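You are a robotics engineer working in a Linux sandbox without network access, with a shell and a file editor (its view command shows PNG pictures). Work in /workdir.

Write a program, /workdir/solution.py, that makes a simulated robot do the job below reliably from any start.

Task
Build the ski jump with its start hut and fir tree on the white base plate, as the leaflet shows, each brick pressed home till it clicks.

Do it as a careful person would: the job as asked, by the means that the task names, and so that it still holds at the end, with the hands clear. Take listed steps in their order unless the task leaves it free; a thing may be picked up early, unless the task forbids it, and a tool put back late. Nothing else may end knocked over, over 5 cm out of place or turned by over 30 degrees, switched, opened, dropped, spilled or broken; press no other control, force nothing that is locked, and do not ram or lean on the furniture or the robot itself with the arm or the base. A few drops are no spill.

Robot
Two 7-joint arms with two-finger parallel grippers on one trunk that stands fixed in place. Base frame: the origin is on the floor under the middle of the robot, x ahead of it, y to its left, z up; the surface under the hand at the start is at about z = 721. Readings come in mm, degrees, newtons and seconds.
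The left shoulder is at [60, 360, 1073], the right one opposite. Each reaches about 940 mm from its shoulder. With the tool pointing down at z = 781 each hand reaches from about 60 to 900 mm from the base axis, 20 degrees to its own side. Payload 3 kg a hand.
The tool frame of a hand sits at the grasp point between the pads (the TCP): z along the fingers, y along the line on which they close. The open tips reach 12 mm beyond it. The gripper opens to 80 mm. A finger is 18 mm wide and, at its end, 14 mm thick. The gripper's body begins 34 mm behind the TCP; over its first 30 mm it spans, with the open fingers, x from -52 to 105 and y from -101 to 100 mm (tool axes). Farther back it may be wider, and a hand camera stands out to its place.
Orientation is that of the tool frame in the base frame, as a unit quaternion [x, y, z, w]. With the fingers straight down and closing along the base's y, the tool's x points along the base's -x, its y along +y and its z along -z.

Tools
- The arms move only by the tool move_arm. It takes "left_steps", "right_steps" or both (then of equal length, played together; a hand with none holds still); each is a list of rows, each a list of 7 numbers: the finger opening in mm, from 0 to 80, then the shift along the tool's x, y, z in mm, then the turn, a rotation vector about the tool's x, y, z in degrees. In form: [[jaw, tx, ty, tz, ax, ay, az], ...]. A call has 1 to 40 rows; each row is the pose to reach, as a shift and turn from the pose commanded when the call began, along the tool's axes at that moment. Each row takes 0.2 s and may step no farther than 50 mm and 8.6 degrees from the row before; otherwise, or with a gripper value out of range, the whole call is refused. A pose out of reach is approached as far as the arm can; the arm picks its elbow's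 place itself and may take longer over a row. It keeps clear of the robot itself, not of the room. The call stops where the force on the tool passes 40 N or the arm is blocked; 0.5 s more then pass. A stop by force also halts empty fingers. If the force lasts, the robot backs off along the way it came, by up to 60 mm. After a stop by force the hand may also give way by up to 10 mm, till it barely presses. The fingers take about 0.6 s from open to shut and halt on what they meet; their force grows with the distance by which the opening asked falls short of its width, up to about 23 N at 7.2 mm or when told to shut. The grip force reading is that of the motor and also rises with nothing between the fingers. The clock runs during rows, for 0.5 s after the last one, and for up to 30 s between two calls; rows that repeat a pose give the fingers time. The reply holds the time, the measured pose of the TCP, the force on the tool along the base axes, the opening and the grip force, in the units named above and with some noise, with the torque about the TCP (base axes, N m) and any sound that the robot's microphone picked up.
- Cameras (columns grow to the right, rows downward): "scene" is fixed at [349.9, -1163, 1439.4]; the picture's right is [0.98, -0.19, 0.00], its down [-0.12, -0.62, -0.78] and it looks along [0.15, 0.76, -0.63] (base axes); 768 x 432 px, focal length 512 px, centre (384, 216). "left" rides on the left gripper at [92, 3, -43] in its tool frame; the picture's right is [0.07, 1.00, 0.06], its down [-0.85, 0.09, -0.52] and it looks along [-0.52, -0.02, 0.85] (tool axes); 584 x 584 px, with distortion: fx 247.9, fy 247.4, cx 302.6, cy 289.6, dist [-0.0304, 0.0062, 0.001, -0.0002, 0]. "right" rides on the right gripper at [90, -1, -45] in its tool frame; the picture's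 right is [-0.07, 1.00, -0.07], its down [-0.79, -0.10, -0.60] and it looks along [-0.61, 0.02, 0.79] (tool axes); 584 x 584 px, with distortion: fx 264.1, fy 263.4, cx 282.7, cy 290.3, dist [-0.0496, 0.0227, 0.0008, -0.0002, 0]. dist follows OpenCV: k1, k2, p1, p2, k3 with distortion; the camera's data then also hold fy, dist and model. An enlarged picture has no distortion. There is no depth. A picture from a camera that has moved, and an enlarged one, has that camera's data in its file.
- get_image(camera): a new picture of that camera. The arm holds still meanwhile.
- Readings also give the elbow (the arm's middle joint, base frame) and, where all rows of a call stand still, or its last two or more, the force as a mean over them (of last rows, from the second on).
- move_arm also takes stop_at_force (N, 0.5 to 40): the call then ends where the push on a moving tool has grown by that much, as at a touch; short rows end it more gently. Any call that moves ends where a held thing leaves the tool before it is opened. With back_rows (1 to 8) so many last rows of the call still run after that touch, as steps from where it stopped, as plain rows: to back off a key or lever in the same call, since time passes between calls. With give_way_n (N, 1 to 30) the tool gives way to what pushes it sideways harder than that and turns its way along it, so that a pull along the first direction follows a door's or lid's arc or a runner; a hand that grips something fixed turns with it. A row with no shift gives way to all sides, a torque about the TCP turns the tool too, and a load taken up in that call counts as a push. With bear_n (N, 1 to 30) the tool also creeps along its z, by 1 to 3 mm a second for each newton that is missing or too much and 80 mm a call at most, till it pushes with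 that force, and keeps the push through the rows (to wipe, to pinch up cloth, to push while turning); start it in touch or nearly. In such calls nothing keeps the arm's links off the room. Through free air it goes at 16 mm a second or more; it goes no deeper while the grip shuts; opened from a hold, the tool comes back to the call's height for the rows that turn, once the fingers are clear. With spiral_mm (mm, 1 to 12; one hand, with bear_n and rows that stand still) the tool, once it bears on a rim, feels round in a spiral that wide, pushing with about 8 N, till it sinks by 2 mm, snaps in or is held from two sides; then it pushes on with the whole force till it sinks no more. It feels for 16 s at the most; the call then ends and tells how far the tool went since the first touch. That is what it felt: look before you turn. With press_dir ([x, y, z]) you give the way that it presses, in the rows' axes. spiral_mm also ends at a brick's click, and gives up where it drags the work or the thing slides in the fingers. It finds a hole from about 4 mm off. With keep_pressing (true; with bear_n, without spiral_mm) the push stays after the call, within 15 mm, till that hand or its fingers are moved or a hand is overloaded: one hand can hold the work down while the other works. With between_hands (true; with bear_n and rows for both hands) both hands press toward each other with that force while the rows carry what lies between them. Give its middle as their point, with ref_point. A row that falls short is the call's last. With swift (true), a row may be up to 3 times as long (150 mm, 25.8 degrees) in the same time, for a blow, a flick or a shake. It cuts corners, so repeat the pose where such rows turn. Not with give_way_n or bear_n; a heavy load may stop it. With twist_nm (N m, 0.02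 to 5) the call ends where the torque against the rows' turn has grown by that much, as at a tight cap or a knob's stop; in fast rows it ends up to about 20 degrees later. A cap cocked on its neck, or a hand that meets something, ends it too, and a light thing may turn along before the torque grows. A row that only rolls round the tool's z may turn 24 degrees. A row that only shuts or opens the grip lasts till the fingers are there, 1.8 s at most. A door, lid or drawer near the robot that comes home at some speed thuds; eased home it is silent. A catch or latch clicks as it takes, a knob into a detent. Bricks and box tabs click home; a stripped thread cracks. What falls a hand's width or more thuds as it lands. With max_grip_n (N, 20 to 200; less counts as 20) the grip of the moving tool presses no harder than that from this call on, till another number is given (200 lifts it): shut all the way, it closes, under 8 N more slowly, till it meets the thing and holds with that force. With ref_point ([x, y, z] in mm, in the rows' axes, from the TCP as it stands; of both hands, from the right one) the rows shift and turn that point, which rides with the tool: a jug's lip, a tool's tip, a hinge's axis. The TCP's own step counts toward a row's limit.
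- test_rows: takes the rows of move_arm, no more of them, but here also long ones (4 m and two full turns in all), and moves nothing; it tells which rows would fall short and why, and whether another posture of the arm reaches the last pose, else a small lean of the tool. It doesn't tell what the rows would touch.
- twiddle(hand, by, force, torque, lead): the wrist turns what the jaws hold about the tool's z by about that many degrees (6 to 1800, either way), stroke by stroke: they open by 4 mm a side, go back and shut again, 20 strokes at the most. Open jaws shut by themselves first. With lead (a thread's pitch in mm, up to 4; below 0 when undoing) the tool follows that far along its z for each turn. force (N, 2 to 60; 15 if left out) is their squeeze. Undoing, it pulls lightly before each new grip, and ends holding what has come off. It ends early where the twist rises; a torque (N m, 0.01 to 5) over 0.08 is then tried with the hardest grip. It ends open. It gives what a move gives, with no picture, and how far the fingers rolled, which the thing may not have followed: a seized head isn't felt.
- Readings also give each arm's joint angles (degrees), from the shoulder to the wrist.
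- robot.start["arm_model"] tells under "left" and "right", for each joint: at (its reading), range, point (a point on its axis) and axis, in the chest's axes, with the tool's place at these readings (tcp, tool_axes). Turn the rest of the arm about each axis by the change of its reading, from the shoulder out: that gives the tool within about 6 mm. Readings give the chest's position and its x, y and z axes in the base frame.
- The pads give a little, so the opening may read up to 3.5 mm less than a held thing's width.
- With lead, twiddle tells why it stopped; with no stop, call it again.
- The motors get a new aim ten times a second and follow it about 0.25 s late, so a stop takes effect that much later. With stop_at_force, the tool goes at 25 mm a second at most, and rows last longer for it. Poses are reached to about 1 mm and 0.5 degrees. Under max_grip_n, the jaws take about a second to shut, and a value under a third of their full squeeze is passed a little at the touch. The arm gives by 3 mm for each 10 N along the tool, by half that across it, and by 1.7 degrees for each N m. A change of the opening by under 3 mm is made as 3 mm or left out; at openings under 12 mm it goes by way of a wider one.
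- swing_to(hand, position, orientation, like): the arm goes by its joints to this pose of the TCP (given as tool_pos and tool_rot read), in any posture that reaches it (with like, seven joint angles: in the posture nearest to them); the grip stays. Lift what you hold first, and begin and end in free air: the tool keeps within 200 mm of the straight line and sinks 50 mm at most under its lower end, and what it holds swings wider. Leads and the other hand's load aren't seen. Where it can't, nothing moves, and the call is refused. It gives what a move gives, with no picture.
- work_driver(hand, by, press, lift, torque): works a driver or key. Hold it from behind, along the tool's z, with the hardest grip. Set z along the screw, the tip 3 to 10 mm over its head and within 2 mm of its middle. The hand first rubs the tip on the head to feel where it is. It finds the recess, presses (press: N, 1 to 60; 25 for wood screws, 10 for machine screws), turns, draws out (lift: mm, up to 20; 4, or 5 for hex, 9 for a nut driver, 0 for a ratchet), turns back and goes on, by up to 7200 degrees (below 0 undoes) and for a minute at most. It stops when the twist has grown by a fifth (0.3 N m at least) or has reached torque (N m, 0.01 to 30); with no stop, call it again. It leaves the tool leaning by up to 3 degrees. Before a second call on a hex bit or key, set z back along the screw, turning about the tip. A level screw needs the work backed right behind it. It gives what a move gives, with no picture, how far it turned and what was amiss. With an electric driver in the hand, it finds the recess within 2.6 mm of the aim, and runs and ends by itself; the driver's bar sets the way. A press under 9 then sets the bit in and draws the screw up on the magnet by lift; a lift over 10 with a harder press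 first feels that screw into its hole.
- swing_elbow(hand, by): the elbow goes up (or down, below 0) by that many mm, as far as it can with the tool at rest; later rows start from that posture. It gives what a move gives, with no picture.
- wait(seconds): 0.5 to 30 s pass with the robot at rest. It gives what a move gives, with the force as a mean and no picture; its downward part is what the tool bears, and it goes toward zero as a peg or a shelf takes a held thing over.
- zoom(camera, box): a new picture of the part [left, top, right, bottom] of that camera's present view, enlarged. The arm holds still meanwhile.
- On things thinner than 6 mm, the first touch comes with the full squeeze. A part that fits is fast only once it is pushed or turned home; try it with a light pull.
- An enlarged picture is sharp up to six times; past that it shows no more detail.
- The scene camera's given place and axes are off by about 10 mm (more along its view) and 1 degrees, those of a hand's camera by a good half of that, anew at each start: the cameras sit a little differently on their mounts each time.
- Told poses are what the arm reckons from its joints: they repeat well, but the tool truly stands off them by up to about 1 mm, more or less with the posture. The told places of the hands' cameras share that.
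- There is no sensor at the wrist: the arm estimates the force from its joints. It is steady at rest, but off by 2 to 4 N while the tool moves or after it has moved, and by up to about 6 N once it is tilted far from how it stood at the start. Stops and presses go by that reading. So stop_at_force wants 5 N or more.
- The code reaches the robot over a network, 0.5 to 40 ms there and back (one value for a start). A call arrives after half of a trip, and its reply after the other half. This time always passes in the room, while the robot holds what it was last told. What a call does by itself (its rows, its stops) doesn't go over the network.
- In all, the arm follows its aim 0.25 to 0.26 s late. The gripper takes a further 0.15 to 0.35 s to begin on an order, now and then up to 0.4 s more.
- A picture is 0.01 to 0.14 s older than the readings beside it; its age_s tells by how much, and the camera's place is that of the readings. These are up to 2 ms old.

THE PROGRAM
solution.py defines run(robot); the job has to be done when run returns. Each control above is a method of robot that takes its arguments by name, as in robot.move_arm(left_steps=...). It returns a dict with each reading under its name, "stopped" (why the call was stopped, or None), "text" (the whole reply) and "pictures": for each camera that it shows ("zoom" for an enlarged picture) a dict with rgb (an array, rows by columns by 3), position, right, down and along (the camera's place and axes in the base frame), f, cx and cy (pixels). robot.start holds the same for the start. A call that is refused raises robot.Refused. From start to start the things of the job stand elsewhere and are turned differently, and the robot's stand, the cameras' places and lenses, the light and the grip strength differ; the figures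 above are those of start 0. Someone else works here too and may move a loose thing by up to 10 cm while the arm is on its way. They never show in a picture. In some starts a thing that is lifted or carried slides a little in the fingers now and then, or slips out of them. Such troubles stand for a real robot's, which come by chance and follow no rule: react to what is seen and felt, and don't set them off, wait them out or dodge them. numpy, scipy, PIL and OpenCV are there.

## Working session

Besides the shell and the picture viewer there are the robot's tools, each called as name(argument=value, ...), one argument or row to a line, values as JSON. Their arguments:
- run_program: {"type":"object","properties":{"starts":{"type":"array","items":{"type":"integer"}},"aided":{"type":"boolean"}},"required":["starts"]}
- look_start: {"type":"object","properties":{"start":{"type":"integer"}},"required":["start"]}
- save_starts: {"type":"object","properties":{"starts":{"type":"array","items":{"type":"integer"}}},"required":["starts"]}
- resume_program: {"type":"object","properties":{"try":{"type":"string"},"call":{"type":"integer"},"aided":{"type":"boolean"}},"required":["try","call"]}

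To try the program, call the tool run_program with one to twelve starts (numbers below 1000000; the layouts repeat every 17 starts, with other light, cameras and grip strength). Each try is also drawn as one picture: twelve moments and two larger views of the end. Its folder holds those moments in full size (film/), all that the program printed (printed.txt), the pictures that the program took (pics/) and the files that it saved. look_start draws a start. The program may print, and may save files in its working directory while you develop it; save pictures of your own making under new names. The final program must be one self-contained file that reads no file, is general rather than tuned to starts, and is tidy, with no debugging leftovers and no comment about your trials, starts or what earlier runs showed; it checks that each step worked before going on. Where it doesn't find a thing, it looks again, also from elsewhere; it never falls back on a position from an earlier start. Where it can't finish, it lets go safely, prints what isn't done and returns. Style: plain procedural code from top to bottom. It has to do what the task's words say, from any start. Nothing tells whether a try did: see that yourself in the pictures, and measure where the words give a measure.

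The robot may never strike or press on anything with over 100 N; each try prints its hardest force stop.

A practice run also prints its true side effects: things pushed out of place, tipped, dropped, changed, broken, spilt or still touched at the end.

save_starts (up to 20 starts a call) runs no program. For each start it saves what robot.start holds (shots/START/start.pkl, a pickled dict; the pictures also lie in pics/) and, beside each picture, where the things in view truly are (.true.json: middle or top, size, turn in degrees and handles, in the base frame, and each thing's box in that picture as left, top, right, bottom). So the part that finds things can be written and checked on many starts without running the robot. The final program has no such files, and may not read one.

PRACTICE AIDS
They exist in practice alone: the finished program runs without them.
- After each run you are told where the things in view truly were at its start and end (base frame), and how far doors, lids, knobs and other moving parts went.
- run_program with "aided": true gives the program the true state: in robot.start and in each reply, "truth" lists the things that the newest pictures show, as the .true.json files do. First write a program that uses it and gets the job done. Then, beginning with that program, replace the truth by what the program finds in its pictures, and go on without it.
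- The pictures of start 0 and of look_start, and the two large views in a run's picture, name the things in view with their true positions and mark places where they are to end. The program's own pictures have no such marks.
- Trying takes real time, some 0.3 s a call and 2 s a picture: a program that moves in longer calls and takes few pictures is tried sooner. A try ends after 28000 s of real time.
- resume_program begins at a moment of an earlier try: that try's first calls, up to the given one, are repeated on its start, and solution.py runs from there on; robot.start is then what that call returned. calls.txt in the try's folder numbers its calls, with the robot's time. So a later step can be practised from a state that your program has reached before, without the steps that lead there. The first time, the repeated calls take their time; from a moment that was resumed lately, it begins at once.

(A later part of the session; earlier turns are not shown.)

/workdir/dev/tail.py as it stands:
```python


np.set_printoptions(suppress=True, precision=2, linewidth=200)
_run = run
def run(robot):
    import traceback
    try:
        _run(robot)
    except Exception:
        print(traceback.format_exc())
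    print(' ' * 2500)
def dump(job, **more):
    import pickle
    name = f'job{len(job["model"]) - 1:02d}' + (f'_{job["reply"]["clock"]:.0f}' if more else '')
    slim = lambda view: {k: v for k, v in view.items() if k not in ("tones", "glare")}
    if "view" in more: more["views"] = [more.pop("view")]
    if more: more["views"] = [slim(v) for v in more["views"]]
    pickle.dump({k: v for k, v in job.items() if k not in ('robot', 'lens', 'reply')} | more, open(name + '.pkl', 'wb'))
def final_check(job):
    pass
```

```bash
cd /workdir && cat dev/mk.sh && wc -l src/*.py && dev/mk.sh final && wc -l solution.py && python -m pyflakes solution.py; grep -n '#D' solution.py | head
```

```text
#!/bin/bash
cd /workdir
cat src/p[0-9].py > solution.py
if [ "$1" = final ]; then sed -i '/#D$/d' solution.py; else cat dev/tail.py $@ >> solution.py; fi
python -m pyflakes solution.py 2>/dev/null; python -m py_compile solution.py; wc -l solution.py
  224 src/p1.py
  261 src/p2.py
  216 src/p3.py
  329 src/p4.py
  331 src/p5.py
  276 src/p6.py
 1637 total
1592 solution.py
1592 solution.py
python3.13: No module named pyflakes
```

```bash
cd /workdir && sed -n 1,420p solution.py
```

```text
"""Builds the ski jump, its start hut and the fir tree on the white base plate.

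The right arm does the work. Its camera is calibrated on the plate's studs, and every
piece is found, followed in the fingers and checked by fitting its edges to pictures.
Lengths are in mm, angles in degrees, and poses are 4 x 4 matrices in the base frame.
"""
from itertools import islice, product

import cv2
import numpy as np
from numpy.linalg import inv, norm
from scipy import ndimage
from scipy.optimize import least_squares, linear_sum_assignment
from scipy.spatial import cKDTree
from scipy.spatial.transform import Rotation

PITCH, TALL, FLAT = 16.0, 19.2, 6.4
STUD_H, STUD_R, HOLE_R, LIP, WALL, GAP, BEVEL = 4.1, 4.6, 2.92, 6.9, 2.9, 0.15, 0.13
TIP, SLIDE, ROUGH_TABLE = 12.1, 23.0, 721.0
SHOULDER = np.array([60.0, -360.0, 1073.0])
X, Y, Z = np.eye(3)
UPRIGHT, ANY = (0, 1, 5), (0, 1, 2, 3, 4, 5)
TILTS = (0, 15, 25, 35, 45, -12, -20, -27)

# Studs along x and y, height, form and the least turn that looks the same. Slopes fall toward +x.
KINDS = {
    "2x4 brick": (4, 2, TALL, "box", 180),
    "2x2 brick": (2, 2, TALL, "box", 90),
    "round brick": (2, 2, TALL, "round", 90),
    "2x3 slope": (3, 2, TALL, "slope", 360),
    "2x2 slope": (2, 2, TALL, "slope", 360),
    "window": (2, 1, 2 * TALL, "box", 180),
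    "tile": (2, 1, FLAT, "tile", 180),
    "2x4 plate": (4, 2, FLAT, "box", 180),
    "3x4 plate": (4, 3, FLAT, "box", 180),
    "4x4 plate": (4, 4, FLAT, "box", 90),
}
HUES = {"red": 0, "brown": 19, "orange": 22, "yellow": 44, "green": 126, "blue": 221}

# The leaflet's order: colour, kind, middle (in studs from the plate's left and front edge),
# height over the plate (in plates) and turn.
STEPS = [
    ("grey", "2x4 brick", 2, 2, 0, 0),
    ("grey", "2x2 brick", 5, 2, 0, 0),
    ("red", "2x4 brick", 2, 2, 3, 0),
    ("blue", "2x3 slope", 7.5, 2, 0, 0),
    ("grey", "2x2 brick", 1, 2, 6, 0),
    ("blue", "2x3 slope", 5.5, 2, 3, 0),
    ("blue", "tile", 9.5, 2, 0, 90),
    ("blue", "2x3 slope", 3.5, 2, 6, 0),
    ("yellow", "3x4 plate", 1.5, 2, 9, 90),
    ("orange", "2x2 slope", 11, 2, 0, 180),
    ("red", "window", 1, 3.5, 10, 0),
    ("red", "window", 1, 0.5, 10, 0),
    ("brown", "2x2 brick", 9, 6, 0, 0),
    ("black", "2x4 plate", 1, 2, 16, 90),
    ("red", "2x2 slope", 1, 3, 17, 90),
    ("red", "2x2 slope", 1, 1, 17, -90),
    ("green", "4x4 plate", 9, 6, 3, 0),
    ("green", "2x2 brick", 9, 6, 4, 0),
    ("green", "round brick", 9, 6, 7, 0),
]


# ---------------------------------------------------------------- geometry

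def unit(v):
    return v / np.maximum(norm(v, axis=-1, keepdims=True), 1e-9)


def wrap(angle, period=360):
    return (angle + period / 2) % period - period / 2


def pose(position, rotation):
    T = np.eye(4)
    T[:3, :3], T[:3, 3] = rotation, position
    return T


def motion(v):
    return pose(v[:3], Rotation.from_rotvec(v[3:], degrees=True).as_matrix())


def vec(T):
    return np.r_[T[:3, 3], Rotation.from_matrix(T[:3, :3]).as_rotvec(degrees=True)]


def level(x=0.0, y=0.0, z=0.0, yaw=0.0):
    return motion([x, y, z, 0, 0, yaw])


def raised(T, by):
    return level(z=by) @ T


def nudged(T, v):
    """T shifted along, and turned in place about, the base axes."""
    return pose(T[:3, 3] + v[:3], motion(v)[:3, :3] @ T[:3, :3])


def apart(T, other):
    """About how far the corners of a piece move from one pose to the other."""
    return norm(vec(inv(T) @ other) * [1, 1, 1, 0.3, 0.3, 0.3])


def heading(v):
    return np.degrees(np.arctan2(v[1], v[0]))


def apply(T, points):
    return np.asarray(points, float) @ T[:3, :3].T + T[:3, 3]


def circle(n):
    angle = 2 * np.pi * np.arange(n) / n
    return np.c_[np.cos(angle), np.sin(angle), np.zeros(n)]


def prism(corners, axis, low, high, step=1.5):
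    """Edge samples (point, tangent, both face normals) and face planes of a convex prism."""
    corners = np.array(corners, float)
    following = np.roll(corners, -1, 0)
    normals = unit(np.cross(following - corners, axis))
    normals *= np.sign(((corners - corners.mean(0)) * normals).sum(1))[:, None]
    edges, planes = [], [np.r_[axis, high], np.r_[-axis, -low]]
    lo, hi = axis * low, axis * high
    for a, b, normal, before in zip(corners, following, normals, np.roll(normals, 1, 0)):
        planes.append(np.r_[normal, normal @ a])
        for p, q, other in ((a + lo, b + lo, -axis), (a + hi, b + hi, axis), (a + lo, a + hi, before)):
            n = max(1, round(norm(q - p) / step))
            points = p + np.outer((np.arange(n) + 0.5) / n, q - p)
            edges.append(np.c_[points, np.tile(np.r_[unit(q - p), normal, other], (n, 1))])
    return np.vstack(edges), np.array(planes)


def box(low, high):
    return np.r_[np.c_[np.eye(3), high], -np.c_[np.eye(3), low]]


def make_shape(nx, ny, height, form, period, radii=(STUD_R, HOLE_R), step=1.5):
    """A piece with its origin in the middle of its underside."""
    a, b = nx * PITCH / 2 - GAP, ny * PITCH / 2 - GAP
    if form == "round":
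        edges, body = prism(a * circle(48), Z, 0, height)
    else:
        front = [[a, 0, LIP], [PITCH - a - GAP, 0, height]] if form == "slope" else [[a, 0, height]]
        edges, body = prism([[-a, 0, 0], [a, 0, 0], *front, [-a, 0, height]], Y, -b, b, step)
    edges[:, :3] -= BEVEL * (edges[:, 6:9] + edges[:, 9:]) * (1 - (edges[:, 6:9] * edges[:, 9:]).sum(1))[:, None]
    rows = {"slope": 1, "tile": 0}.get(form, nx)
    studs = np.array([[PITCH * (i - (nx - 1) / 2), PITCH * (j - (ny - 1) / 2), height + STUD_H]
                      for i in range(rows) for j in range(ny)])
    ring = circle(12)
    rims = [np.c_[stud + radius * ring, np.cross(Z, ring), np.tile(Z, (12, 1)), np.zeros((12, 3))]
            for radius in radii for stud in studs]
    hollow = edges[edges[:, [8, 11]].min(1) < -0.9]
    hollow[:, :3], hollow[:, 6:] = hollow[:, :3] * [1 - WALL / a, 1 - WALL / b, 0] + 0.05 * Z, np.r_[-Z, 0 * Z]
    solids = [body]
    if rows:
        solids.append(box(studs.min(0) - [STUD_R, STUD_R, STUD_H], studs.max(0) + [STUD_R, STUD_R, 0]))
    return dict(edges=np.vstack([edges, hollow, *rims]), solids=solids, studs=studs, form=form, period=period,
                size=np.array([2 * a, 2 * b, height]))


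SHAPES = {kind: make_shape(*numbers) for kind, numbers in KINDS.items()}
SHAPES["base plate"] = make_shape(12, 8, FLAT, "box", 180, [HOLE_R], 3)


def solids_of(parts):
    """The face planes of all convex solids in a list of (shape, pose)."""
    solids = []
    for shape, T in parts:
        for planes in shape["solids"]:
            normals = planes[:, :3] @ T[:3, :3].T
            solids.append(np.c_[normals, planes[:, 3] + normals @ T[:3, 3]])
    return solids


def pierce(planes, start, ray):
    """How far along their rays lines enter and leave a convex solid."""
    rate = ray @ planes[:, :3].T
    rate = np.where(abs(rate) < 1e-9, 1e-9, rate)
    far = (planes[:, 3] - start @ planes[:, :3].T) / rate
    return np.where(rate < 0, far, -np.inf).max(-1), np.where(rate > 0, far, np.inf).min(-1)


def in_sight(points, eye, parts):
    free, ray = np.ones(len(points), bool), unit(eye - points)
    for planes in solids_of(parts):
        enter, leave = pierce(planes, points, ray)
        free &= leave < np.maximum(enter, 0) + 0.3
    return free


def depth_in(points, parts):
    """How deep each point lies in the parts; below 0 outside them."""
    return np.max([(planes[:, 3] - points @ planes[:, :3].T).min(1) for planes in solids_of(parts)], axis=0)


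def seen_edges(parts, eye, screens=()):
    """Points and tangents of the outlines and creases that can be seen from the eye."""
    found = []
    for shape, T in parts:
        edges = shape["edges"]
        ray = apply(inv(T), eye) - edges[:, :3]
        one, other = (ray * edges[:, 6:9]).sum(1) > 0, (ray * edges[:, 9:]).sum(1) > 0
        sharp = (edges[:, 6:9] * edges[:, 9:]).sum(1) < 0.9
        edges = edges[(one ^ other) | (one & other & sharp)]
        found.append(np.c_[apply(T, edges[:, :3]), edges[:, 3:6] @ T[:3, :3].T])
    found = np.vstack(found)
    return found[in_sight(found[:, :3], eye, [*parts, *screens])]


def skyline(points, parts, margin):
    """The height of the parts at each point's place, with the parts widened by the margin."""
    top, foot = np.full(len(points), -np.inf), points * [1, 1, 0]
    for shape, T in parts:
        near = np.flatnonzero(norm(foot[:, :2] - T[:2, 3], axis=1) < norm(shape["size"]) + 2 * abs(margin))
        for planes in solids_of([(shape, T)]):
            planes[:, 3] += margin * norm(planes[:, :2], axis=1)
            enter, leave = pierce(planes, foot[near], Z)
            top[near] = np.maximum(top[near], np.where(leave > enter, leave, -np.inf))
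    return top


# ---------------------------------------------------------------- pictures

def told_camera(picture):
    axes = np.c_[picture["right"], picture["down"], picture["along"]]
    return pose(picture["position"], Rotation.from_matrix(axes).as_matrix())


def make_view(picture):
    tones = cv2.GaussianBlur(15 * np.sqrt(picture["rgb"].astype(np.float32) + 40), (0, 0), 0.75)
    tones += 1.3 * (tones - cv2.GaussianBlur(tones, (0, 0), 1.5))
    glare = np.float32(ndimage.minimum_filter(picture["rgb"].min(2), 5) > 232)
    return dict(picture, tones=tones, glare=glare, told=told_camera(picture), cam=told_camera(picture), screens=[])


def pixels(view, points):
    local = apply(inv(view["cam"]), points)
    return view["f"] * local[..., :2] / np.maximum(local[..., 2:], 1e-3) + [view["cx"] - 0.5, view["cy"] - 0.5]


def framed(view, uv):
    return ((uv > 4) & (uv < np.array(view["rgb"].shape[1::-1]) - 5)).all(-1)


def sample(image, uv):
    uv = np.clip(uv, -1, 2000).astype(np.float32)
    return cv2.remap(image, uv[..., 0], uv[..., 1], cv2.INTER_LINEAR, borderMode=cv2.BORDER_REPLICATE)


def square(centre, half, step):
    """A level grid of points round the centre."""
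    x, y = np.meshgrid(np.arange(-half, half, step), np.arange(-half, half, step))
    return np.dstack([x, y, 0 * x]) + centre


def match_edges(view, edges, T, reach):
    """For each model edge sample, the best picture edge across it within reach."""
    points = apply(T, edges[:, :3])
    uv = pixels(view, points)
    along = unit(pixels(view, apply(T, edges[:, :3] + 0.1 * edges[:, 3:])) - uv)
    across = np.c_[along[:, 1], -along[:, 0]]
    scale = view["f"] / np.maximum(apply(inv(view["cam"]), points)[:, 2], 30)
    span = np.clip(reach * scale, 1.5, 60)[:, None]
    steps = np.arange(-np.ceil(span.max()) - 2, np.ceil(span.max()) + 3)
    line = uv[:, None] + steps[None, :, None] * across[:, None]
    profile = sum(sample(view["tones"], line + k * along[:, None]) for k in (-1.5, 0, 1.5)) / 3
    slope = norm(profile[:, 2:] - profile[:, :-2], axis=2) / 2
    a, b, c = slope[:, :-2], slope[:, 1:-1], slope[:, 2:]
    offset = steps[2:-2] + np.clip(0.5 * (a - c) / np.minimum(a - 2 * b + c, -1e-6), -1, 1)
    b = np.where((b >= a) & (b > c) & (abs(offset) <= span), b, 0)
    best = np.arange(len(uv)), (b / (b + 15) * np.exp(-(offset / span) ** 2)).argmax(1)
    return uv + offset[best][:, None] * across, across / scale[:, None], b[best] ** 2 / (b[best] ** 2 + 16)


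def misfit(views, edges, matches, T):
    return np.concatenate([((pixels(view, apply(T, seen[:, :3])) - at) * across).sum(1)
                           for view, seen, (at, across, _) in zip(views, edges, matches)])


def fit(views, parts, T, free, reaches=(3, 2, 1.2, 0.8, 0.5, 0.5), screens=(), trust=0):
    """Moves a body till its edges lie on those in the views; the given pose counts as `trust` edge samples.

    Returns its pose, the share of its edges in sight that agree, and how many are in sight.
    """
    edges = []
    for view in views:
        hiding = [(shape, inv(T) @ at) for shape, at in [*screens, *view["screens"]]]
        seen = seen_edges(parts, apply(inv(T), view["cam"][:3, 3]), hiding)
        edges.append(seen[framed(view, pixels(view, apply(T, seen[:, :3])))])
    views, edges = [view for view, seen in zip(views, edges) if len(seen) > 15], [e for e in edges if len(e) > 15]
    if not views:
        return T, 0.0, 0
    axes, drift = np.eye(6)[list(free)], np.zeros(len(free))
    for reach in reaches:
        matches = [match_edges(view, seen, T, reach) for view, seen in zip(views, edges)]
        strength = np.concatenate([match[2] for match in matches])
        pixel = norm(np.vstack([match[1] for match in matches]), axis=1)
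        error = misfit(views, edges, matches, T)
        slopes = np.array([misfit(views, edges, matches, nudged(T, 0.01 * axis)) - error for axis in axes]).T / 0.01
        change = np.zeros(len(axes))
        for _ in range(6):
            weight = strength / (1 + ((error + slopes @ change) / np.maximum(0.35 * reach, 0.6 * pixel)) ** 2) ** 2
            weighted = slopes.T * weight
            stiffness = weighted @ slopes + (trust + 0.05) * np.eye(len(axes))
            change = -np.linalg.solve(stiffness, weighted @ error + trust * drift)
        T, drift = nudged(T, change @ axes), drift + change
    agree = strength * np.exp(-(misfit(views, edges, matches, T) / np.maximum(0.3, pixel)) ** 2)
    if parts[0][0] is SHAPES["base plate"]:
        # Where the white plate is overexposed, its edges count neither for nor against the pose.
        glare = [sample(view["glare"], pixels(view, apply(T, seen[None, :, :3]))) for view, seen in zip(views, edges)]
        agree = np.maximum(agree, 0.4 * np.hstack(glare)[0])
    return T, float(agree.mean()), len(agree)


def best_of(fits):
    return max(fits, key=lambda result: result[1])


def alone(kind):
    return [(SHAPES[kind], np.eye(4))]


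def evidence(views, kind, T, screens):
    """The share of a piece's edges that the views bear out at this pose, and how much that weighs."""
    _, scores, counts = zip(*(fit([view], alone(kind), T, (0, 1), (0.8, 0.6), screens) for view in views))
    return np.dot(scores, counts) / max(sum(counts), 1), np.dot(np.array(scores) - 0.4, counts) / len(views)


def find_lattice(view, centre):
    """The pose of the bare base plate from its grid of hollow studs, or None. Needs no exact height."""
    grid = square(centre, 220, 0.6)
    uv = pixels(view, grid)
    grey = sample(view["rgb"], uv).min(2).astype(np.float32)
    around = cv2.GaussianBlur(cv2.morphologyEx(grey, cv2.MORPH_CLOSE, np.ones((15, 15))), (0, 0), 2)
    dark = cv2.GaussianBlur(grey, (0, 0), 5) - cv2.GaussianBlur(grey, (0, 0), 2.5)
    inside = ndimage.binary_erosion(framed(view, uv), iterations=6)
    holes = grid[(dark == ndimage.maximum_filter(dark, 25)) & (dark > 2) & (around > 90) & inside]
    flat = holes[:, 0] + 1j * holes[:, 1]
    pairs = cKDTree(holes).query_pairs(19, output_type="ndarray")
    links = flat[pairs[:, 0]] - flat[pairs[:, 1]]
    links = links[abs(links) > 13]
    if len(links) < 60:
        return None
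    votes = abs((links[:, None] / links) ** 4 - 1) < 0.3
    pitch = np.mean(links[votes[votes.sum(1).argmax()]] ** 4) ** 0.25
    steps = (flat - flat[:, None]) / pitch
    near = (abs(steps) < 3.2) & (abs(steps - np.round(steps)) < 0.2)
    seed = near.sum(1).argmax()
    good, cells = near[seed], np.round(np.c_[steps[seed].real, steps[seed].imag])
    for radius in (5, 8, 14):
        warp = cv2.findHomography(holes[good, :2], cells[good])[0] if good.sum() > 12 else None
        if warp is None:
            return None
        exact = cv2.perspectiveTransform(holes[None, :, :2], warp)[0]
        cells = np.round(exact)
        good = (norm(exact - cells, axis=1) < 0.15) & (norm(cells, axis=1) < radius)
    windows = [turned - [i + 5.5, j + 3.5] for turned in (cells, cells[:, ::-1] * [1, -1])
               for i in range(-11, 1) for j in range(-7, 1)]
    windows = [(cells, good & (abs(cells) < [6, 4]).all(1)) for cells in windows]
    windows.sort(key=lambda window: -window[1].sum())
    fits = [(None, 0, 0)]
    for cells, inside in windows[:12]:
        if inside.sum() > max(35, windows[0][1].sum() - 3):
            rays = apply(inv(view["cam"]), holes[inside])
            _, turn, shift = cv2.solvePnP(np.c_[cells[inside] * PITCH, np.zeros(inside.sum())],
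                                          np.ascontiguousarray(rays[:, :2] / rays[:, 2:]), np.eye(3), None)
            T = view["cam"] @ pose(shift[:, 0], cv2.Rodrigues(turn)[0]) @ level(z=-FLAT - STUD_H)
            fits += [fit([view], alone("base plate"), T @ level(z=rise), ANY, (2, 1.2, 0.8, 0.5, 0.5))
                     for rise in (0, 2)]
    T, score, _ = best_of(fits)
    return T if score > 0.42 else None


def edge_field(view, grid):
    """The picture's edges laid onto a level grid: strength 0 to 1, at twice the angle of their normal."""
    uv = pixels(view, grid)
    tones = sample(view["tones"], uv)
    field = ((cv2.Sobel(tones, cv2.CV_32F, 1, 0) + 1j * cv2.Sobel(tones, cv2.CV_32F, 0, 1)) ** 2).sum(2) / 64
    return field / (abs(field) + 50) * framed(view, uv)


def propose(views, centre, half, stances, least=0.35, count=8, rise=0, known=()):
    """Likely poses near the centre for each (kind, way to lie), by sliding its top edges over the pictures.

    It is tried up to `rise` higher too; the edges of the known parts don't count.
    """
    cell = np.array([1.25, 1.25, FLAT / 3])
    outlines = [seen_edges([(SHAPES[kind], stance)], 1e4 * Z) for kind, stance in stances]
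    points = np.vstack(outlines)[:, :3] / cell
    pad, depth = int(norm(points[:, :2], axis=1).max()) + 2, int(rise / cell[2]) + 1
    grid = square(centre, half + pad * cell[0], cell[0])
    floor = skyline(grid.reshape(-1, 3), known, 1).reshape(grid.shape[:2]) + 1 - centre[2]
    field = np.array([np.mean([edge_field(view, grid + Z * height) for view in views], axis=0) * (height > floor)
                      for height in cell[2] * np.arange(points[:, 2].max() + depth + 1)])
    maps = [(-100 * field * np.complex64(np.exp(-1j * np.pi * slant / 6))).real.astype(np.int16) for slant in range(12)]
    n, proposals = len(grid) - 2 * pad, []
    for (kind, stance), edges in zip(stances, outlines):
        shape, edges = SHAPES[kind], edges[abs(edges[:, 5]) < 0.75]
        edges = edges[np.linspace(0, len(edges) - 1, int(4 * np.sqrt(len(edges)))).astype(int)]
        yaws = np.arange(0, shape["period"] if abs(stance[2, 2]) > 0.99 else 360, 260 / norm(shape["size"][:2]))
        totals = np.zeros((len(yaws), depth, n, n), np.int16)
        for total, yaw in zip(totals, yaws):
            turn = level(yaw=yaw)
            cells = np.round(apply(turn, edges[:, :3]) / cell).astype(int) + [pad, pad, 0]
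            slants = np.round(heading(apply(turn, edges[:, 3:]).T) / 15).astype(int) % 12
            for (i, j, k), slant in zip(cells.tolist(), slants.tolist()):
                total += maps[slant][k:k + depth, j:j + n, i:i + n]
        best = totals.max(0)
        for _ in range(count):
            k, j, i = np.unravel_index(best.argmax(), best.shape)
            merit = best[k, j, i] / (100 * len(edges))
            if merit < least:
                break
            T = level(*grid[j + pad, i + pad] + k * cell * Z, yaws[totals[:, k, j, i].argmax()]) @ stance
            proposals.append(dict(kind=kind, T=T, weight=merit * np.sqrt(len(edges))))
            best[:, max(j - 6, 0):j + 7, max(i - 6, 0):i + 7] = 0
```

```bash
cd /workdir && sed -n 420,800p solution.py
```

```text
            best[:, max(j - 6, 0):j + 7, max(i - 6, 0):i + 7] = 0
    return ranked(proposals)


def ranked(pieces):
    return sorted(pieces, key=lambda piece: -piece["weight"])


def parts_of(pieces):
    return [(SHAPES[piece["kind"]], piece["T"]) for piece in pieces]


def shell(piece, grow):
    """Points on the piece's edges, moved outward by so much."""
    shape = SHAPES[piece["kind"]]
    return apply(piece["T"], shape["edges"][::2, :3] * (1 + [2, 2, 0] / shape["size"] * grow))


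def middle_of(piece):
    return apply(piece["T"], SHAPES[piece["kind"]]["size"] * Z / 2)


def on_show(view, piece, others):
    """Whether the piece lies well inside the picture, and little of it is hidden."""
    free = in_sight(shell(piece, -2), view["cam"][:3, 3], parts_of(others) + view["screens"])
    return framed(view, pixels(view, shell(piece, 5))).all() and free.mean() > 0.75


def overlap(piece, other):
    return any((skyline(shell(a, -1), parts_of([b]), -1) > a["T"][2, 3] + 2).mean() > 0.05
               for a, b in ((piece, other), (other, piece)))


def tint_of(view, piece):
    """The piece's hue and saturation, as the angle and length of a complex number."""
    rgb = np.median(sample(view["rgb"], pixels(view, shell(piece, -2))[None]), axis=1)
    hue, saturation, value = cv2.cvtColor(rgb[None].astype(np.float32) / 255, cv2.COLOR_RGB2HSV)[0, 0]
    return saturation * value / max(value, 0.25) * np.exp(1j * np.radians(hue))


def colour_gap(tint, hue):
    """How badly a tint suits a hue, or grey and black for None; glare pales a colour, but leaves its hue."""
    if hue is None:
        return abs(tint)
    along = tint * np.exp(-1j * np.radians(hue))
    return np.hypot(max(0, 0.4 - along.real), 0.7 * along.imag)


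def detect(view, centre, half, wanted):
    """Upright pieces of the wanted (hue, kind); of rival readings, that which explains most edges counts."""
    found, pieces = [], []
    for guess in propose([view], centre, half, [(kind, np.eye(4)) for kind in {kind for _, kind in wanted}]):
        kind = guess["kind"]
        T, score, n = fit([view], alone(kind), guess["T"], UPRIGHT, (2, 1.2, 0.8, 0.6))
        share = n / len(seen_edges([(SHAPES[kind], T)], view["cam"][:3, 3]))
        if score > 0.52 and share > 0.4:
            weight = share * len(seen_edges(alone(kind), 1e4 * Z)) * (score - 0.4)
            found.append(dict(kind=kind, T=T, score=score, weight=weight))
    for piece in ranked(found):
        piece["tint"] = tint_of(view, piece)
        gap = min(colour_gap(piece["tint"], hue) for hue, kind in wanted if kind == piece["kind"])
        allowed = min(0.25 if piece["kind"] == "tile" else 0.5, 1.5 * piece["score"] - 0.72)
        if gap < allowed and not any(overlap(piece, other) for other in pieces):
            pieces.append(piece)
    return [piece for k, piece in enumerate(pieces) if on_show(view, piece, pieces[:k])]


# ---------------------------------------------------------------- the hand and its way

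def hand_pose(position, side, tilt=0):
    """Fingers down, the camera toward the heading `side`; a tilt above 0 raises the camera."""
    return level(*position, side) @ motion([0, 0, 0, 180, 0, 0]) @ motion([0, 0, 0, 0, tilt, 0])


def side_of(T):
    return heading(T[:, 1]) + 90


def easy_side(place):
    """The camera's heading at which the wrist's last joint is in the middle of its range."""
    return heading(place - SHOULDER) + 225


def twist_of(T):
    return wrap(side_of(T) - easy_side(T[:3, 3]))


def wrist_of(T):
    """Where the forearm ends when the hand is at T: beside the tool's axis, toward the shoulder."""
    axis, left = T[:3, 2], unit(np.cross(T[:3, 3] - SHOULDER, T[:3, 2]))
    return pose(T[:3, 3], np.c_[np.cross(left, axis), left, axis]) @ level(88, 0, -207)


def strain_of(T):
    """0 for an easy pose of the hand, up to 1 at the end of the arm's reach or twist."""
    return max(0, (norm(wrist_of(T)[:3, 3] - SHOULDER) - 685) / 30, (abs(twist_of(T)) - 125) / 35)


def measured(reply, hand="right"):
    return pose(reply[hand + "_tool_pos"], Rotation.from_quat(reply[hand + "_tool_rot"]).as_matrix())


def miss_of(job, T):
    """How far the hand is off the pose T, along and about the base axes."""
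    return np.r_[job["tool"][:3, 3] - T[:3, 3], vec(job["tool"] @ inv(T))[3:]]


def hand_shape(jaw, margin=2):
    """What the hand hides from its own camera."""
    outline = [[0, jaw / 2 + y + margin * np.sign(y - 1), z + margin]
               for y, z in ((0, TIP), (14, TIP), (28, -25), (28, -36), (0, -36))]
    fingers = [prism(np.array(outline) * [1, way, 1], X, -9 - margin, 9 + margin, 50)[1] for way in (1, -1)]
    return dict(solids=[*fingers, box([-26, -104, -100], [26, 104, -31])])


def lattice(xs, ys, zs):
    return np.array(np.meshgrid(xs, ys, zs)).reshape(3, -1).T


def hand_points(job, jaw, held=None):
    """Points all over the hand, its camera, the wrist and a held piece, in the tool's frame."""
    finger = lattice(np.linspace(-9, 9, 5), np.linspace(0, 14, 4), np.linspace(-34, TIP, 8))
    finger[:, 1] = jaw / 2 + finger[:, 1] * np.interp(finger[:, 2], [-25, TIP], [26 / 14, 1])
    body = lattice(np.linspace(-24, 24, 5), np.linspace(-102, 102, 19), [-34])
    camera = apply(job["mount"], lattice([-15, 0, 15], [-15, 0, 15], [-35, -20, -5]))
    back = lattice([-53, -38], [-30, -10, 10, 30], [-48, -66, -85])
    wrist = [radius * circle(24) - Z * height for radius, height in ((50, 95), (95, 125), (95, 200))]
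    points = [finger, finger * [1, -1, 1], body, body * [1.5, 1, 2.5], camera, back, *wrist]
    return np.vstack(points + ([shell(held, 0)] if held else []))


def clearance(points, T, parts, margin):
    """The least height of the hand's points, at the pose T, over the widened parts."""
    points = apply(T, points)
    return (points[:, 2] - skyline(points, parts, margin)).min()


def forearm_clear(T, parts):
    """Whether the end of the forearm, which hangs low behind a tilted hand, stays over the parts."""
    drum = np.vstack([55 * circle(12)[:, [0, 2, 1]] + along * Y for along in np.linspace(-55, 130, 8)])
    return clearance(drum, wrist_of(T), parts, 15) > 10


def model_parts(job):
    return [(shape, job["plate"] @ at) for shape, at in job["model"]]


def fixtures(job):
    return job["easel"] + model_parts(job)


def obstacles(job, spare=None):
    return fixtures(job) + parts_of(piece for piece in job["loose"] if piece is not spare)


def rows_for(start, poses, jaw, stride, turn=7.5):
    rows, last = [], start
    for T in poses:
        change = np.r_[T[:3, 3] - last[:3, 3], vec(T @ inv(last))[3:]]
        n = int(max(norm(change[:3]) / stride, norm(change[3:]) / turn) * 0.999) + 1
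        rows += [[float(jaw), *vec(inv(start) @ nudged(last, change * (k + 1) / n)).tolist()] for k in range(n)]
        last = T
    return rows


def listen(job, reply):
    """Counts the bricks that are fast: each clicks as it goes home, and pops if it comes loose again."""
    heard = reply.get("heard") or ""
    job["clicks"] += heard.count("click") - heard.count("pop")


def take_note(job, reply):
    """Keeps the readings, the sounds, and the place where a held piece was lost."""
    before = job["tool"]
    job.update(reply=reply, tool=measured(reply), force=np.array(reply["right_wrist_force"]))
    listen(job, reply)
    slipped = "left the tool" in (reply["stopped"] or "")
    if job["held"] and (slipped or reply["right_opening"] < job["held"]["width"] - 10):
        job["trail"].append((job["held"]["kind"], (job["tool"] if slipped else before)[:3, 3]))
        job["held"] = None


def move(job, poses, jaw=None, stride=40, hold=0, **options):
    """Moves the right hand straight through the poses; False if it was stopped or lost what it held."""
    job["jaw"] = job["jaw"] if jaw is None else min(jaw, 80)
    rows, held = rows_for(job["aim"], poses, job["jaw"], stride), job["held"]
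    path = [job["aim"] @ motion(row[1:]) for row in rows + rows[-1:] * hold]
    for leg in (path[k:k + 40] for k in range(0, len(path), 40)):
        take_note(job, job["robot"].move_arm(right_steps=rows_for(job["aim"], leg, job["jaw"], 49, 8.5), **options))
        if job["reply"]["stopped"]:
            line = [job["aim"] @ motion(row[1:]) for row in rows_for(job["aim"], leg, 0, 0.3, 0.1)]
            nearest = min(line, key=lambda T: norm(miss_of(job, T)))
            job["aim"] = nearest if "row's line" in job["reply"]["text"] else job["tool"]
            return False
        job["aim"] = leg[-1]
    return job["held"] is held


def route(job, goal, jaw):
    """Poses that lead up, over everything on the table, and down to the goal, within the wrist's range."""
    ends = job["aim"], goal
    sides = [easy_side(T[:3, 3]) + twist_of(T) for T in ends]
    leans = [vec(inv(hand_pose(T[:3, 3], side)) @ T) for T, side in zip(ends, sides)]
    shift = goal[:3, 3] - ends[0][:3, 3]
    n = int(max(norm(shift) / 39, np.hypot(sides[1] - sides[0], norm(leans[1] - leans[0])) / 7.3)) + 1
    path = [hand_pose(ends[0][:3, 3] + t * shift, sides[0] + t * (sides[1] - sides[0]))
            @ motion(leans[0] + t * (leans[1] - leans[0])) for t in np.linspace(0, 1, n + 1)]
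    points = np.vstack([hand_points(job, jaw, job["held"]), hand_points(job, job["reply"]["right_opening"])])
    tall = fixtures(job) + parts_of(piece for piece in job["loose"] if piece["fallen"])
    air = SLIDE if job["held"] else 10
    floors = [T[2, 3] + max(air - clearance(points, T, tall, 10), job["table"] + 52 - apply(T, points)[:, 2].min())
              for T in path]
    floors = ndimage.maximum_filter(floors, 5)
    floors = np.minimum(np.maximum.accumulate(floors), np.maximum.accumulate(floors[::-1])[::-1])
    return [raised(T, max(0, floor - T[2, 3])) for T, floor in zip(path, floors)] + [goal]


def can_reach(job, goal):
    path = route(job, goal, 40)
    rows = rows_for(job["aim"], path[:-2:2] + path[-2:], job["jaw"], 400, 60)
    return "right hand would fall short" not in job["robot"].test_rows(right_steps=rows)


def travel(job, goal, jaw=None):
    """Takes the hand to the goal through free air; False if it didn't get there."""
    path = route(job, goal, job["reply"]["right_opening"] if jaw is None else jaw)
    if path[0][2, 3] > job["tool"][2, 3] + 5 and not move(job, path[:1], stride=25):
        return False
    moved = move(job, path[1:], jaw, hold=2)
    if norm(miss_of(job, goal)) > 3:
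        job["aim"] = job["tool"]
    return moved and norm(miss_of(job, goal)) < 8


def right_elbow(job, limit):
    """Brings the elbow back up, high over the table, if it has wandered to the side. Tells whether it did."""
    if abs(job["reply"]["right_joint angles"][2]) < limit:
        return False
    high = hand_pose(SHOULDER + [600, 0, 20], 225)
    travel(job, high)
    try:
        reply = job["robot"].swing_to(hand="right", position=high[:3, 3].tolist(), like=[0, 15, 0, 100, 0, 65, -45],
                                      orientation=Rotation.from_matrix(high[:3, :3]).as_quat().tolist())
    except job["robot"].Refused:
        return False
    take_note(job, reply)
    job["aim"] = job["tool"]
    return True


def face(job, target, side, tilt=0, across=0, far=215):
    """Takes the camera to where it looks down at the target from the heading `side`."""
    T = hand_pose([0, 0, 0], side, tilt)
    T[:3, 3] = target - apply(T @ job["mount"] @ job["fix"], [across, -0.21 * far, far])
    rise = 20 - clearance(hand_points(job, 80, job["held"]), T, obstacles(job), 20)
    travel(job, raised(T, max(0, rise)), None if job["held"] else 80)


def look(job, points=None, margin=2):
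    """An undistorted picture from the hand, enlarged on the points."""
    size = job["lens"]["rgb"].shape[0]
    middle, half = np.full(2, size / 2), size / 2
    if points is not None:
        uv = np.clip(pixels(dict(job["lens"], cam=job["tool"] @ job["mount"] @ job["fix"]), points), 0, size)
        half = np.clip(0.52 * np.ptp(uv, axis=0).max(), size / 12, size / 2)
        middle = np.clip((uv.min(0) + uv.max(0)) / 2, half, size - half)
    frame = np.clip(np.r_[middle - half, middle + half], 0, size).round().tolist()
    reply = job["robot"].zoom(camera="right", box=frame)
    listen(job, reply)
    view = make_view(reply["pictures"]["zoom"])
    view["tool"] = view["told"] @ inv(job["mount"])
    view["screens"] = [(hand_shape(job["reply"]["right_opening"] + 2, margin), view["tool"])]
    view["cam"] = view["told"] @ job["fix"]
    return view


# ---------------------------------------------------------------- finding things

CARD_UP = np.array([0, 0.5, 0.866])
CARD_CORNERS = [5.5 * Z + across * X + up * CARD_UP for across, up in ((-210, 0), (210, 0), (210, 300), (-210, 300))]
CARD = dict(edges=prism(CARD_CORNERS, np.cross(X, CARD_UP), -0.1, 0, 6)[0], solids=[])
EASEL = dict(solids=[prism([[0, -12, 0], [0, 175, 0], [0, 175, 272], [0, 145, 272]], X, -220, 220, 500)[1]],
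             size=np.array([440, 350, 272]))


def paper_in(view):
    """How white each place in the picture is, from 0 to 1, with print and stud holes left out."""
    smooth = cv2.GaussianBlur(view["rgb"].astype(np.float32), (0, 0), 1)
    lit = cv2.morphologyEx(smooth, cv2.MORPH_CLOSE, np.ones((9, 9)))
    return np.clip((lit.min(2) / (lit.max(2) + 1) - 0.66) / 0.12, 0, 1) * np.clip((lit.min(2) - 80) / 50, 0, 1)


def plate_guesses(view, height):
    """Places where the view shows a bright patch of the plate's size, the best first."""
    grid = square(np.r_[SHOULDER[:2] + [500, 0], height], 600, 5)
    uv = pixels(view, grid)
    bright = sample(view["rgb"].min(2).astype(np.float32) * paper_in(view), uv)
    merit = (ndimage.uniform_filter(bright, 22) - ndimage.uniform_filter(bright, 50)) * framed(view, uv)
    peaks = (merit == ndimage.maximum_filter(merit, 30)) & (merit > 10)
    return grid[peaks][np.argsort(-merit[peaks])[:4]]


def find_plate(job):
    """Looks over the table from several high places till the bare plate is seen."""
    for x, y, side in ((420, -380, 195), (380, -200, 215), (450, -520, 170), (600, -350, 180)):
        travel(job, hand_pose([x, y, SHOULDER[2]], side), 80)
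        for guess in plate_guesses(look(job), job["table"] + 10):
            T = find_lattice(look(job, guess + 160 * circle(8)), guess)
            if T is not None:
                job.update(plate=level(*T[:3, 3], heading(T[:, 0])), table=T[2, 3], model=alone("base plate"))
                return True
    return False


def card_in(job, view):
    """The leaflet's pose behind the plate, as a white sheet with the table round its foot, and a score."""
    paper = cv2.GaussianBlur(paper_in(view), (0, 0), 3) - 0.5
    inner = [a * X + b * CARD_UP for a in np.linspace(-195, 195, 7) for b in np.linspace(20, 285, 5)]
    outer = [a * X - 15 * CARD_UP for a in np.linspace(-195, 195, 7)]
    outer += [a * X + b * CARD_UP for a in (-230, 230) for b in (0, 30, 80, 130)]
    weights = np.r_[np.full(len(inner), 1 / len(inner)), np.full(len(outer), -1 / len(outer))]
    grid, guesses = square(job["plate"][:3, 3], 500, 12).reshape(-1, 3), []
    for yaw in range(-180, 180, 3):
        back = level(yaw=yaw)[:3, 1]
        feet = grid[(unit(grid * [1, 1, 0]) @ back > 0.1) & ((grid - job["plate"][:3, 3]) @ back > 40)]
        if len(feet):
            uv = pixels(view, feet[:, None] + apply(level(yaw=yaw), inner + outer))
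            merit = (sample(paper, uv) * framed(view, uv)) @ weights
            guesses.append((merit.max(), level(*feet[merit.argmax()], yaw)))
    guesses = sorted(guesses, key=lambda guess: -guess[0])[:4]
    fits = [fit([view], [(CARD, np.eye(4))], T @ level(x, y), UPRIGHT, (12, 8, 5, 3, 2))[:2]
            for _, T in guesses for x in (-15, 0, 15) for y in (-8, 4)]
    return best_of(fits)


def find_leaflet(job):
    """Finds the leaflet's stand, to keep clear of it and to build the model the way round that it shows."""
    middle = job["plate"][:3, 3]
    best = None, 0
    for turn in (35, 0, 65):
        side = heading(middle - SHOULDER) + 180 + turn
        travel(job, hand_pose(np.r_[apply(level(*middle, side), 170 * X)[:2], SHOULDER[2]], side, -20), 80)
        best = best_of([best, card_in(job, look(job))])
        if best[1] > 0.5:
            break
    if best[1] < 0.2:
        return False
    job["easel"] = [(EASEL, best[0])]
    if len(job["model"]) == 1 and best[0][:, 1] @ job["plate"][:, 1] < 0:
        job["plate"] = job["plate"] @ level(yaw=180)
    return True


def turned_like(T, other):
    """Of the plate's two poses that look the same, the one nearer to the other pose."""
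    return T @ level(yaw=0 if T[:, 0] @ other[:, 0] > 0 else 180)


def calibrate(job):
    """Finds where the camera truly sits on the hand, from views of the plate that must all agree."""
    sights, mounts = [], []
    x = np.r_[np.zeros(6), job["plate"][:3, 3], heading(job["plate"][:, 0])]

    def disagreement(x):
        errors = [vec(inv(level(*x[6:])) @ told @ motion(x[:6]) @ seen) * [1, 1, 1, 3, 3, 3] for told, seen in sights]
        return np.concatenate([*errors, 0.03 * x[:3], 0.3 * x[3:6]])

    stations = [(180, 0, 0), (270, 0, -50), (270, -20, 0), (270, 25, 0), (270, 0, 50), (350, 0, 0),
                (320, 15, 20), (230, -15, 0), (200, 20, -20)]
    for side, tilt, across in stations:
        face(job, job["plate"][:3, 3], heading(job["plate"][:, 0]) + side, tilt, across)
        view = look(job, apply(job["plate"], lattice([-115, 115], [-85, 85], [10])))
        mounts.append(vec(inv(job["tool"] @ job["mount"]) @ view["told"]))
        T = find_lattice(view, job["plate"][:3, 3] + 10 * Z)
        if T is not None:
            sights.append((view["told"], inv(view["cam"]) @ turned_like(T, job["plate"])))
            x = least_squares(disagreement, x, loss="soft_l1", f_scale=0.5).x
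            job.update(fix=motion(x[:6]), plate=level(*x[6:]), table=x[8])
            if (abs(disagreement(x)[:-6]).reshape(-1, 6).max(1) < 1.5).sum() >= 6:
                job["mount"] = job["mount"] @ motion(np.mean(mounts, axis=0))
                return True
```

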